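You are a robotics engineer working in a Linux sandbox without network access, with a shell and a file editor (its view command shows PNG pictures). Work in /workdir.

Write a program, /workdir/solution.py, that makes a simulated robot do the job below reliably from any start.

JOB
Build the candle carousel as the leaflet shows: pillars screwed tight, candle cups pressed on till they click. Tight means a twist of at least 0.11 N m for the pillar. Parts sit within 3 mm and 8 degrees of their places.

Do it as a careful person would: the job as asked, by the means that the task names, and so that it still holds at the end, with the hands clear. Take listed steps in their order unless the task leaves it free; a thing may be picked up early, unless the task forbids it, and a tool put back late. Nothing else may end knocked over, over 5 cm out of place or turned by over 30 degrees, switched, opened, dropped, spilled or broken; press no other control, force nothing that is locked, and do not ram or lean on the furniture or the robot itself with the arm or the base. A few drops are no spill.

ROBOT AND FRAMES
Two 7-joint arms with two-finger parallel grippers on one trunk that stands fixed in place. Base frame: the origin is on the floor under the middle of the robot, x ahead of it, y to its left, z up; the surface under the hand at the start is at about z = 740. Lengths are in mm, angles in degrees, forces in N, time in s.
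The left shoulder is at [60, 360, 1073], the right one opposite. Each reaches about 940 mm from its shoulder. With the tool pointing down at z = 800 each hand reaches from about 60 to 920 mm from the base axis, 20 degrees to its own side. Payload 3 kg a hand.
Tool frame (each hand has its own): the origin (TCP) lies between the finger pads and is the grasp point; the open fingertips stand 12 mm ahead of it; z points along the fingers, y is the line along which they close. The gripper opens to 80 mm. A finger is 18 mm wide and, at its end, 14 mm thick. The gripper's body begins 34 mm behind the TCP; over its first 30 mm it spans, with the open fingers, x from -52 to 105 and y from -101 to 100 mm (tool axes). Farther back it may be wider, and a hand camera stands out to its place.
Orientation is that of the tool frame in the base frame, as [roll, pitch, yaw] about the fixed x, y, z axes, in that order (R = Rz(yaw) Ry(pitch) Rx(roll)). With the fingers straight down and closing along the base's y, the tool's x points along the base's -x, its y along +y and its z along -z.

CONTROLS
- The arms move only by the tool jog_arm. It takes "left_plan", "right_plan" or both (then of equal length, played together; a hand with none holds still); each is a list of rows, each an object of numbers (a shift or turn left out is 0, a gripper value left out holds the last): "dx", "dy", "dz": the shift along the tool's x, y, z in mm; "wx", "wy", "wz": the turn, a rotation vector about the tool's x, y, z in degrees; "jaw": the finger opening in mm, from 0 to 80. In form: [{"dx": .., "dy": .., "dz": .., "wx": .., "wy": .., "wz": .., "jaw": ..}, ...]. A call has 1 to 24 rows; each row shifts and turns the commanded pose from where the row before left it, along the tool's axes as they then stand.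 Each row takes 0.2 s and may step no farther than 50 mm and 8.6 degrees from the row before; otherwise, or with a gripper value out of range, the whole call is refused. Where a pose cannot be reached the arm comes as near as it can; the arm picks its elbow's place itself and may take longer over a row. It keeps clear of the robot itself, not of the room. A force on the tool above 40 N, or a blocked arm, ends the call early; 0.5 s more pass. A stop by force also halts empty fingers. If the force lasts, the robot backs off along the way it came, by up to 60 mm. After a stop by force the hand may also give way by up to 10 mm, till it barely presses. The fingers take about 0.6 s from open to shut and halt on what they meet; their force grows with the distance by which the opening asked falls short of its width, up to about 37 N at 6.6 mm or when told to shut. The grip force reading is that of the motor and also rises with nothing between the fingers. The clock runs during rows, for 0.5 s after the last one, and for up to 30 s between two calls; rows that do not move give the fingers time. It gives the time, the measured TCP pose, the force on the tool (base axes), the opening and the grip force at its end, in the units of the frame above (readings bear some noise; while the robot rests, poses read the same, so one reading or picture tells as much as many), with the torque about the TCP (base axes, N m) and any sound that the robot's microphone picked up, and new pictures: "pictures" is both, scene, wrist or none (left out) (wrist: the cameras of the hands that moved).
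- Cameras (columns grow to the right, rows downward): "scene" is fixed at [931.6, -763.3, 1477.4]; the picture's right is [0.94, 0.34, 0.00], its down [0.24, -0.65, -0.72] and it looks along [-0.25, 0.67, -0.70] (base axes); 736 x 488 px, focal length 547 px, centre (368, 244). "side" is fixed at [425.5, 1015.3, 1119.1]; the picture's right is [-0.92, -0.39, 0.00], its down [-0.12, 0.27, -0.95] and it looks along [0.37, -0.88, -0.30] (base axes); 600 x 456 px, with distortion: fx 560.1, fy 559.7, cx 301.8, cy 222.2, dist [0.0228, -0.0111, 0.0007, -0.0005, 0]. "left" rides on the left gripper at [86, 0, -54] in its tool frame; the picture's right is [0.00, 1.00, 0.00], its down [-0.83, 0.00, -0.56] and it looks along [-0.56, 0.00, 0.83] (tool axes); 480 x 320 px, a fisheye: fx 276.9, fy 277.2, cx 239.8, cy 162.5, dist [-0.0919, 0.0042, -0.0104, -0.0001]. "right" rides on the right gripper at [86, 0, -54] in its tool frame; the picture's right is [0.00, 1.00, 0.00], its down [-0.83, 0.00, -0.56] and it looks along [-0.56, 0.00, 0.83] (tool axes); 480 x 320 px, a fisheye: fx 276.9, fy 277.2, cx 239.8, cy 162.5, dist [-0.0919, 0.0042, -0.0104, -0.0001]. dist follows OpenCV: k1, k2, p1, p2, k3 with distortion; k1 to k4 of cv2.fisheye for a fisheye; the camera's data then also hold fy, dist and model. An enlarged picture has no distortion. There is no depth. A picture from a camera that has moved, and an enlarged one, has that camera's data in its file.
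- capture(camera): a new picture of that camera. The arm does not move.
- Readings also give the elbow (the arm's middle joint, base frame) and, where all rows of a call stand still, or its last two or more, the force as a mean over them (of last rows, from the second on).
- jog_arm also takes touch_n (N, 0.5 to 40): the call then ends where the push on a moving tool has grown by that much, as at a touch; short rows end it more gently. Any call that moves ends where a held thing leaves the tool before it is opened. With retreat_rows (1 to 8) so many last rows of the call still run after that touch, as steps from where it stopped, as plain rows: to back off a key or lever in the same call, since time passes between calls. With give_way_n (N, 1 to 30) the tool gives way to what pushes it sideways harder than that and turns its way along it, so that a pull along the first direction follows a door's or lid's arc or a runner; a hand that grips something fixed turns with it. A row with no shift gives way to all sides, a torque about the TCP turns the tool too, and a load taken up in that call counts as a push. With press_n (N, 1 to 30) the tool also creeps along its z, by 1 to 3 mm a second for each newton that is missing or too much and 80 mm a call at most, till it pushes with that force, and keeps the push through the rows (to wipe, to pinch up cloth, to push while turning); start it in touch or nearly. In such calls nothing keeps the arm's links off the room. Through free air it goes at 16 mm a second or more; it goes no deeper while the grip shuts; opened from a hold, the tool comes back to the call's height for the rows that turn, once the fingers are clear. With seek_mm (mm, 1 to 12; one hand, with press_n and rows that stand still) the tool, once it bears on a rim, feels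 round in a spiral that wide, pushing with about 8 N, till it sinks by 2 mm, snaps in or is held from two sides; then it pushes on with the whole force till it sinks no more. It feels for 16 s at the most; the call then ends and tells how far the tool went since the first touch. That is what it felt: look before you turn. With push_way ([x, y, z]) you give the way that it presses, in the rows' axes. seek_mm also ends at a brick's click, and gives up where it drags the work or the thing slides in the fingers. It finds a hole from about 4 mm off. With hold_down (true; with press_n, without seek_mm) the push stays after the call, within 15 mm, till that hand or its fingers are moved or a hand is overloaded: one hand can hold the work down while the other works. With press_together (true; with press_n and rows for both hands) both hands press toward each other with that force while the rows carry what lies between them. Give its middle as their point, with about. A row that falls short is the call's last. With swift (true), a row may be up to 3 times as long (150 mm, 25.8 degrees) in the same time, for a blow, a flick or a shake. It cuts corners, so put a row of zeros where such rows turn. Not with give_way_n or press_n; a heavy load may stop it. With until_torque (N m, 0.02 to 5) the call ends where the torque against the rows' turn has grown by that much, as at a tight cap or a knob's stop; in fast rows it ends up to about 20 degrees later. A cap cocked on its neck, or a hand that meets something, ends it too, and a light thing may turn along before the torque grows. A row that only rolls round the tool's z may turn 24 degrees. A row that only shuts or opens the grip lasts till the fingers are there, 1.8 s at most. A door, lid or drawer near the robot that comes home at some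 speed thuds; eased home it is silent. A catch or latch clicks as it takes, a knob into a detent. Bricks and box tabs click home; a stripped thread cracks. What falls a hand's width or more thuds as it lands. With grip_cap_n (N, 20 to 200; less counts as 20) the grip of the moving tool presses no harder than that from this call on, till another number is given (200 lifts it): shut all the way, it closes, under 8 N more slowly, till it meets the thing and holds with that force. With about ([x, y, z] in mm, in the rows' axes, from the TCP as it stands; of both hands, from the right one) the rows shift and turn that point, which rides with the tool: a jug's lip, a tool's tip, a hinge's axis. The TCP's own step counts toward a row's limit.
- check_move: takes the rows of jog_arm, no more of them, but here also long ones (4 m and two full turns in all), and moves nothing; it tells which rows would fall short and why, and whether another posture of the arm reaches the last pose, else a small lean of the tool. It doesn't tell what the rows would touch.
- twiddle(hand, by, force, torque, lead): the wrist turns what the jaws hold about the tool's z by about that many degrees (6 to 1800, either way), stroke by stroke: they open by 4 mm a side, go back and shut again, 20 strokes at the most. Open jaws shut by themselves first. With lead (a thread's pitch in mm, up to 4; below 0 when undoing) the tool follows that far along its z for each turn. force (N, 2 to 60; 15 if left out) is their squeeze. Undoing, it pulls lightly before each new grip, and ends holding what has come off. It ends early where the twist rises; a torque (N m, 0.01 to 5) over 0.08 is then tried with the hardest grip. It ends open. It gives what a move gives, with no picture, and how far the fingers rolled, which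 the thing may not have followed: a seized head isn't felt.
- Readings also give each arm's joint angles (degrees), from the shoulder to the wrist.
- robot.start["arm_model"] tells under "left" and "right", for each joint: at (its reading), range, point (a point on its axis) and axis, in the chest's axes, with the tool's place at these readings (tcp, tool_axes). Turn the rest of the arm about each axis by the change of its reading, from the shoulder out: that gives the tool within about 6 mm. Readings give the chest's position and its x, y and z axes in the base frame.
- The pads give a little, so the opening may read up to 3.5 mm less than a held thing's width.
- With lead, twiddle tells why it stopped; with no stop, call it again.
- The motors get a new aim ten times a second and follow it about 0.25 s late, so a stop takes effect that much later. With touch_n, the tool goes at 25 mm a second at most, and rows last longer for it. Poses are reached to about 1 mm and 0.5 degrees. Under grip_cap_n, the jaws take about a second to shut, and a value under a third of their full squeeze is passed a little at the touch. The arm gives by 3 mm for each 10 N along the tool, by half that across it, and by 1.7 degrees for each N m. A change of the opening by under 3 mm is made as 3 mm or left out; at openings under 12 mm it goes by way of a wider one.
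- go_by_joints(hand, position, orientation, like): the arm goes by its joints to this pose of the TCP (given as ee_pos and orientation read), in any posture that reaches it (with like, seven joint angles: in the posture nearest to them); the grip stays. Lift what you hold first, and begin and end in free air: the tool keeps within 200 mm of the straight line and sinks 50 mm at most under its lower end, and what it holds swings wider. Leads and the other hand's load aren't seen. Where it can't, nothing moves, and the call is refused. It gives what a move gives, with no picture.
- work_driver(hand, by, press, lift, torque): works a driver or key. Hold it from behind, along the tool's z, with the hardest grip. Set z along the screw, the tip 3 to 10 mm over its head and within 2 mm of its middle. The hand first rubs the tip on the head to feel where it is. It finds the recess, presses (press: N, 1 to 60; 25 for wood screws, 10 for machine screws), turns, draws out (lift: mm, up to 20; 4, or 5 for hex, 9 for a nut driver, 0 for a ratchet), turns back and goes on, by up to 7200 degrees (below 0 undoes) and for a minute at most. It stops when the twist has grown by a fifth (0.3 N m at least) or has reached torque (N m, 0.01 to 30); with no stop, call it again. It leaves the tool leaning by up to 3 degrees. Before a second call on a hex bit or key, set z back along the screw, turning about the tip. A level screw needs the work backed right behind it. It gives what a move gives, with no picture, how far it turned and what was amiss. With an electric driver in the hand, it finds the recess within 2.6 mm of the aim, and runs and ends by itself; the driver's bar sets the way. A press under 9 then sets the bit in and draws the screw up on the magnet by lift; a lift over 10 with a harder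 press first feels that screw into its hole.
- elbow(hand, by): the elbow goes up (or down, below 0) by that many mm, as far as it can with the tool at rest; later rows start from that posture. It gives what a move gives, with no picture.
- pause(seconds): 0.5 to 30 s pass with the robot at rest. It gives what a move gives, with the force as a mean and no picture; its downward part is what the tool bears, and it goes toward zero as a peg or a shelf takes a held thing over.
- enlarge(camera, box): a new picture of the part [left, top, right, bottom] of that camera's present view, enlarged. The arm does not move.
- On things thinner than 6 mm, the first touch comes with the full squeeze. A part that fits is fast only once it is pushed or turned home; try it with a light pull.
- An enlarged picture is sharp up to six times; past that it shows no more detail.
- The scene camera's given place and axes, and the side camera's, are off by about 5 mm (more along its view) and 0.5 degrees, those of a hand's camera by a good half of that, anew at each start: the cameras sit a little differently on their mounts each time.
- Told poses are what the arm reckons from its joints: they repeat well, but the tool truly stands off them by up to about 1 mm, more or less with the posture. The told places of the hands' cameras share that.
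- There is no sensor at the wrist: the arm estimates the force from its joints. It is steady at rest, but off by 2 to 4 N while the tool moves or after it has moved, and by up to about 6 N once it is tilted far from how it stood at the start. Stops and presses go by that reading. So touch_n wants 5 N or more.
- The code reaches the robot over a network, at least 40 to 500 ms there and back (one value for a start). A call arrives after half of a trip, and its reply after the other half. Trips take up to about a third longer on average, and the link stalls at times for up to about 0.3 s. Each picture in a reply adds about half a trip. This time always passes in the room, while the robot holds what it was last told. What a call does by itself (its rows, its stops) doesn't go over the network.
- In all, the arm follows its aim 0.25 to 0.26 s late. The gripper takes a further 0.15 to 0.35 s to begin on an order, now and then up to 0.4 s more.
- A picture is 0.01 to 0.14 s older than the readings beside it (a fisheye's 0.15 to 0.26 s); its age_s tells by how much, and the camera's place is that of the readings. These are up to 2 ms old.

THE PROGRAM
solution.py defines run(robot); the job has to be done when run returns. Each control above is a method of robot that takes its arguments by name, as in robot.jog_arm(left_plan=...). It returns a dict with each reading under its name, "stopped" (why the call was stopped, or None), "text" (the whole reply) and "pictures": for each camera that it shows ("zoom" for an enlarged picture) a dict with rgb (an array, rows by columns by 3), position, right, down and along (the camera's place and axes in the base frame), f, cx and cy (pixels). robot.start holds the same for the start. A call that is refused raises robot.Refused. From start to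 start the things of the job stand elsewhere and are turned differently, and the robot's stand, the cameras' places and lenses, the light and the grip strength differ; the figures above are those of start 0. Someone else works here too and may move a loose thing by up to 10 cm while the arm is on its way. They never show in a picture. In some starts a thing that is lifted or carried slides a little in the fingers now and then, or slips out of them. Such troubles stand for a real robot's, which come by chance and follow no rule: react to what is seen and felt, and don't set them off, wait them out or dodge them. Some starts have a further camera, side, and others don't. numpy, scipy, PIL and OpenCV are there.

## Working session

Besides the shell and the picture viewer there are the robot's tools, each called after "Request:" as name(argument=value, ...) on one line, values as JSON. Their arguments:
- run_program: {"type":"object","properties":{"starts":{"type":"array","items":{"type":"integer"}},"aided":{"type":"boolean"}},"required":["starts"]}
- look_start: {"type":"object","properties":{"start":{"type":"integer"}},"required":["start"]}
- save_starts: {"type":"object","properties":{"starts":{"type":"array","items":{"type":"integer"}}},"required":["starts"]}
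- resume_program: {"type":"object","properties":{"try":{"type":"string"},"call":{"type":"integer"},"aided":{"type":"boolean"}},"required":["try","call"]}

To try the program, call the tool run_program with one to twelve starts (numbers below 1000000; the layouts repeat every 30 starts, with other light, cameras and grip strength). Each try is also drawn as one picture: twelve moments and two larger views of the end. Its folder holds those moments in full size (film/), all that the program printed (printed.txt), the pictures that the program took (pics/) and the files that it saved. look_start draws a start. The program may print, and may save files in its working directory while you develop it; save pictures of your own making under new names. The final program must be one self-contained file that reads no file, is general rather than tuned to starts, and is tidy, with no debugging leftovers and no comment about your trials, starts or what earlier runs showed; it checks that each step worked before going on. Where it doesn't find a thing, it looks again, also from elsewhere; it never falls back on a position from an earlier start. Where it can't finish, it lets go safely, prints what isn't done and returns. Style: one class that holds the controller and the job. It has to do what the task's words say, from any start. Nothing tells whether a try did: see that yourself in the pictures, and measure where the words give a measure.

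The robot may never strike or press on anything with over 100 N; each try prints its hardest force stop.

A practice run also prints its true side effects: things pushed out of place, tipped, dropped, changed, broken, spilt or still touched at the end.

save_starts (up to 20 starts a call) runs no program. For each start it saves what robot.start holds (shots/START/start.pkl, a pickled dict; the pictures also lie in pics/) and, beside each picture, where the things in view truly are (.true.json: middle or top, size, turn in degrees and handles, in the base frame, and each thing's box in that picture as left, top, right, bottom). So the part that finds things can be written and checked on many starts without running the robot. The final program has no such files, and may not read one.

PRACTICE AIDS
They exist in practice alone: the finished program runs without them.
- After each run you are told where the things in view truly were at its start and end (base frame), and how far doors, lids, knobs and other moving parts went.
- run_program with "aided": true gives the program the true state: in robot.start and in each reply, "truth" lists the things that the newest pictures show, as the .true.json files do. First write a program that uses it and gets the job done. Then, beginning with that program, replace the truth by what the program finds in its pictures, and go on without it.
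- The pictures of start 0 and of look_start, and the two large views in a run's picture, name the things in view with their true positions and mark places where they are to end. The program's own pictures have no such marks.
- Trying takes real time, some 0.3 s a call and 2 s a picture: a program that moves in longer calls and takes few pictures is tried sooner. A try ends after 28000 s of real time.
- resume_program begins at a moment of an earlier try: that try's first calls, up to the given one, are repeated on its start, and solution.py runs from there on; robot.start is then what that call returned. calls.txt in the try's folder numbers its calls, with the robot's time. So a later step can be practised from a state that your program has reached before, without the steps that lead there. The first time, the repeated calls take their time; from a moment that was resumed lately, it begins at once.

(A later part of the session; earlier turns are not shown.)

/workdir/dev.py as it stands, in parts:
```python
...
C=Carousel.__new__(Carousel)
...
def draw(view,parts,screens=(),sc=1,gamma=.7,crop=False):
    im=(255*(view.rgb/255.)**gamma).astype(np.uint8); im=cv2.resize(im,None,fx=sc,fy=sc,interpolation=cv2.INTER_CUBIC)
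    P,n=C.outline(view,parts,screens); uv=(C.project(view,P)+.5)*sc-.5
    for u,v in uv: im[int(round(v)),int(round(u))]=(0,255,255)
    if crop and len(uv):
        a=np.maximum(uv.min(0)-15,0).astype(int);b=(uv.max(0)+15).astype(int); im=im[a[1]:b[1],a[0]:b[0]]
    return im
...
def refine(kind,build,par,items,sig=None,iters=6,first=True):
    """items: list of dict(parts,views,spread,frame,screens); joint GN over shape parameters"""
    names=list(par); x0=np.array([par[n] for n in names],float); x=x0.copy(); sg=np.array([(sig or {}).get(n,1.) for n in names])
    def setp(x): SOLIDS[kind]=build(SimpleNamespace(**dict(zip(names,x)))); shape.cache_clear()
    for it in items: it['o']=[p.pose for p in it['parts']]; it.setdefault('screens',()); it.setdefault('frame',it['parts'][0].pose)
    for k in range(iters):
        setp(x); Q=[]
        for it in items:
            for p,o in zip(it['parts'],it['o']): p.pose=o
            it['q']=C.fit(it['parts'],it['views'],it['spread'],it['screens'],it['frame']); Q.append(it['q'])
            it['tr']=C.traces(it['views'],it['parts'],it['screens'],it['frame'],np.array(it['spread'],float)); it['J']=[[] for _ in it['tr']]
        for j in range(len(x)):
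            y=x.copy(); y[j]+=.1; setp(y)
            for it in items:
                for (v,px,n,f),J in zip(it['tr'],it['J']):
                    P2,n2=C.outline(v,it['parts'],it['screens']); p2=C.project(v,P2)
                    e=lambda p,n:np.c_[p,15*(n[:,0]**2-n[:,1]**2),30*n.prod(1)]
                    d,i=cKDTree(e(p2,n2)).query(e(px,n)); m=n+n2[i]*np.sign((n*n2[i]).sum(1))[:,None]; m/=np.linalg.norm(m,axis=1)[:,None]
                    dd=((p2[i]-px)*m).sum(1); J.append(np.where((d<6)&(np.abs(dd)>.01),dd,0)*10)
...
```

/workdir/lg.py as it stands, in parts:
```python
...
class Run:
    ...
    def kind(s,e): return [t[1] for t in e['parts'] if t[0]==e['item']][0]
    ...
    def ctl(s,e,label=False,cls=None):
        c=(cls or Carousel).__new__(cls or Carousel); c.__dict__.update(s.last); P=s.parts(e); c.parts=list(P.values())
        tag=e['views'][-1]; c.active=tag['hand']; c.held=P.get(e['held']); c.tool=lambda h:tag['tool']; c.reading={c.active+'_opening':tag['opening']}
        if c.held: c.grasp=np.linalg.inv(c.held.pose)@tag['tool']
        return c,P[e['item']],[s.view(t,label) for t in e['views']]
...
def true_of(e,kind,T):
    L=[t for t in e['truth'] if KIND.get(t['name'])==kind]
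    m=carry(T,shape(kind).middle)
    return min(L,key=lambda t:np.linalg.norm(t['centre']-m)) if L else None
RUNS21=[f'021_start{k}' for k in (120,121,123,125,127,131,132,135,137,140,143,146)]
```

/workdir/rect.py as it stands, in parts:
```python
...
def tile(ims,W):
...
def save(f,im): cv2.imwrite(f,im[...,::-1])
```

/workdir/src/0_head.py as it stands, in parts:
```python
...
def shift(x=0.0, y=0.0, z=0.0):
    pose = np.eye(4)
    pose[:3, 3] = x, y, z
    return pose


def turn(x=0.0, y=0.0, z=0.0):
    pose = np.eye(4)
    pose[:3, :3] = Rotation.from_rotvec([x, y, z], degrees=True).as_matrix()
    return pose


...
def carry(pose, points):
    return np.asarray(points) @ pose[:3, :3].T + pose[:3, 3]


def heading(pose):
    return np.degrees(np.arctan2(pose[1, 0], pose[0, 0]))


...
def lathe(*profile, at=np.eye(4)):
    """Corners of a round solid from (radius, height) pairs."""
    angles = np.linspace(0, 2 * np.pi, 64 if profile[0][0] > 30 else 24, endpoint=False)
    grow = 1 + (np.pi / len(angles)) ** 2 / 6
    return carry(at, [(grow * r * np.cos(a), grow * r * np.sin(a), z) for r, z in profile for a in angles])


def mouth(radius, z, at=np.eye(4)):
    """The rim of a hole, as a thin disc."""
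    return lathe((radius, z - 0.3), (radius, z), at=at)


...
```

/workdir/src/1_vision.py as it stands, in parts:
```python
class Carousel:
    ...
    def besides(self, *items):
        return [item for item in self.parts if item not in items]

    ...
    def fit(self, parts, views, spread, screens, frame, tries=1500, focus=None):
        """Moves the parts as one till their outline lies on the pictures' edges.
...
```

View /workdir/pics/m1.png

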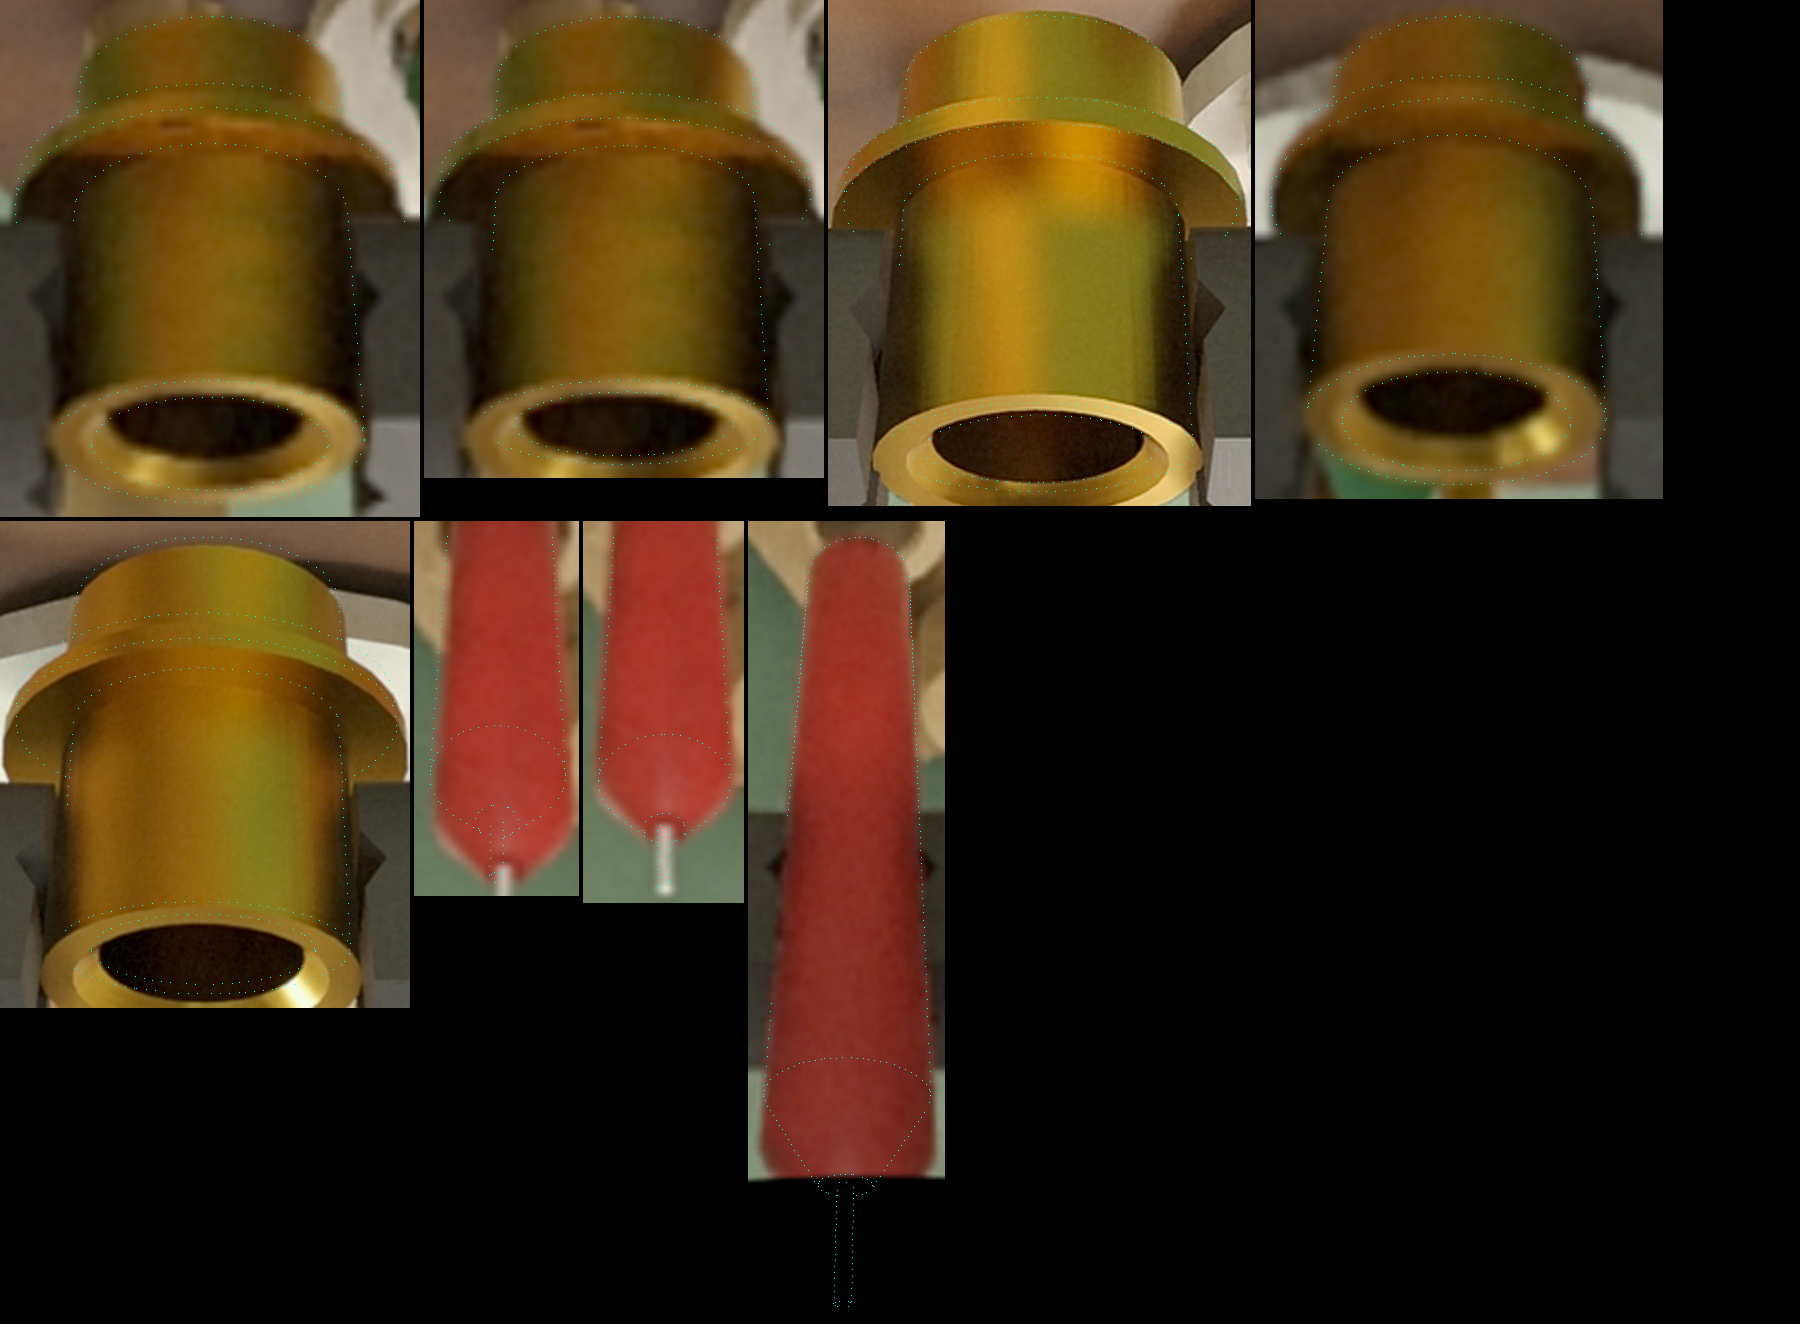

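```bash
cd /workdir; grep -n "'candle': \[('red" src_bak1/0_head.py; sed -i "s/np.array(it\['spread'\],float)); it\['J'\]/np.array(it['spread'],float),None); it['J']/" dev.py; cat > t19.py <<'EOF'
from lg import *
import dev
def gather(kind,zoom,held,n=14,runs=RUNS21,test=lambda e,t:True):
    items=[]
    for name in runs:
        R=Run(name); last=None
        for e in R.L:
            tag=e['views'][-1]
            if R.kind(e)==kind and tag['zoom']==zoom and (e['held']==e['item'])==held and len(e['views'])==1 and tag['call']!=last:
                last=tag['call']; items.append((name,e))
    items=items[::max(1,len(items)//n)]; out=[]
    for name,e in items:
        R=Run(name); c,it,V=R.ctl(e); t=true_of(e,kind,it.pose)
        if test(e,t): out.append(dict(parts=[it],views=V,screens=c.besides(it),t=t,e=e,name=name))
    return out
if sys.argv[1]=='candle':
    I=gather('candle',False,False,runs=['021_start121','021_start125'])
    for it in I:
        t=it['t']; it['parts'][0].pose=shift(*t['centre'][:2],t['foot_top_z'][0]); it['spread']=(1,1,0,0,0,0)
    print(len(I),[it['t']['size'] for it in I][:1])
    b=lambda p:[('red',lathe((p.r,0),(p.r,p.a),(p.rt,p.b))),('white',lathe((.6,p.b),(.6,p.c)))]
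    refine('candle',b,dict(r=6.5,a=69,rt=2,b=75,c=82),I,dict(r=.3,a=3,b=3,c=3))
if sys.argv[1]=='cup':
    I=gather('cup',True,True,n=20,runs=['021_start121','021_start125'])
    for it in I:
        p=it['parts'][0]; F=shift(*carry(p.pose,(0,0,14)))@turn(z=heading(it['views'][0].tag['tool'])); it['frame']=F
        q=C.fit([p],it['views'],(7,2,7,0,12,0),it['screens'],F,6000); it['q']=C.fit([p],it['views'],(2,1,2,1,4,0),it['screens'],F,2000); it['spread']=(1.5,1,1.5,1,3,0)
    print([round(it['q'],2) for it in I])
    b=lambda p:[('brass',lathe((p.r0,0),(p.r0,p.z0))),('brass',lathe((p.r0,p.z0),(p.r1,p.z1),(p.r1,p.z2))),('brass',lathe((p.r2,p.z2),(p.r2,28))),('brass',mouth(p.r3,28))]
    refine('cup',b,dict(r0=11,z0=7,r1=15,z1=9,z2=11,r2=10.5,r3=8.3),I,dict(r1=.02))
    print([round(it['q'],2) for it in I])
save('pics/m1.png',tile([draw(it['views'][0],it['parts'],it['screens'],2 if it['views'][0].tag['zoom'] else 3,crop=True) for it in I[:10]],2000))
EOF
python3 t19.py candle; python3 t19.py cup
```

```text
108:    'candle': [('red', lathe((6.5, 0), (6.5, 63), (2, 69))), ('white', lathe((0.6, 69), (0.6, 76)))],
6 [[13.0, 13.0, 76.0]]
candle q [0.39 0.55] {'r': 6.42, 'a': 69.0, 'rt': 1.99, 'b': 75.03, 'c': 82.04}
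[np.float64(0.37), np.float64(0.37), np.float64(0.32), np.float64(0.32), np.float64(0.41), np.float64(0.4), np.float64(0.39), np.float64(0.38), np.float64(0.39), np.float64(0.44), np.float64(0.44), np.float64(0.34), np.float64(0.43), np.float64(0.44), np.float64(0.43), np.float64(0.35), np.float64(0.42), np.float64(0.41), np.float64(0.41), np.float64(0.41)]
cup q [0.3  0.41] {'r0': 11.09, 'z0': 7.27, 'r1': 15.0, 'z1': 9.37, 'z2': 11.41, 'r2': 10.5, 'r3': 8.22}
[np.float64(0.42), np.float64(0.43), np.float64(0.31), np.float64(0.3), np.float64(0.44), np.float64(0.42), np.float64(0.4), np.float64(0.39), np.float64(0.45), np.float64(0.46), np.float64(0.46), np.float64(0.34), np.float64(0.46), np.float64(0.48), np.float64(0.47), np.float64(0.34), np.float64(0.38), np.float64(0.43), np.float64(0.42), np.float64(0.38)]
```

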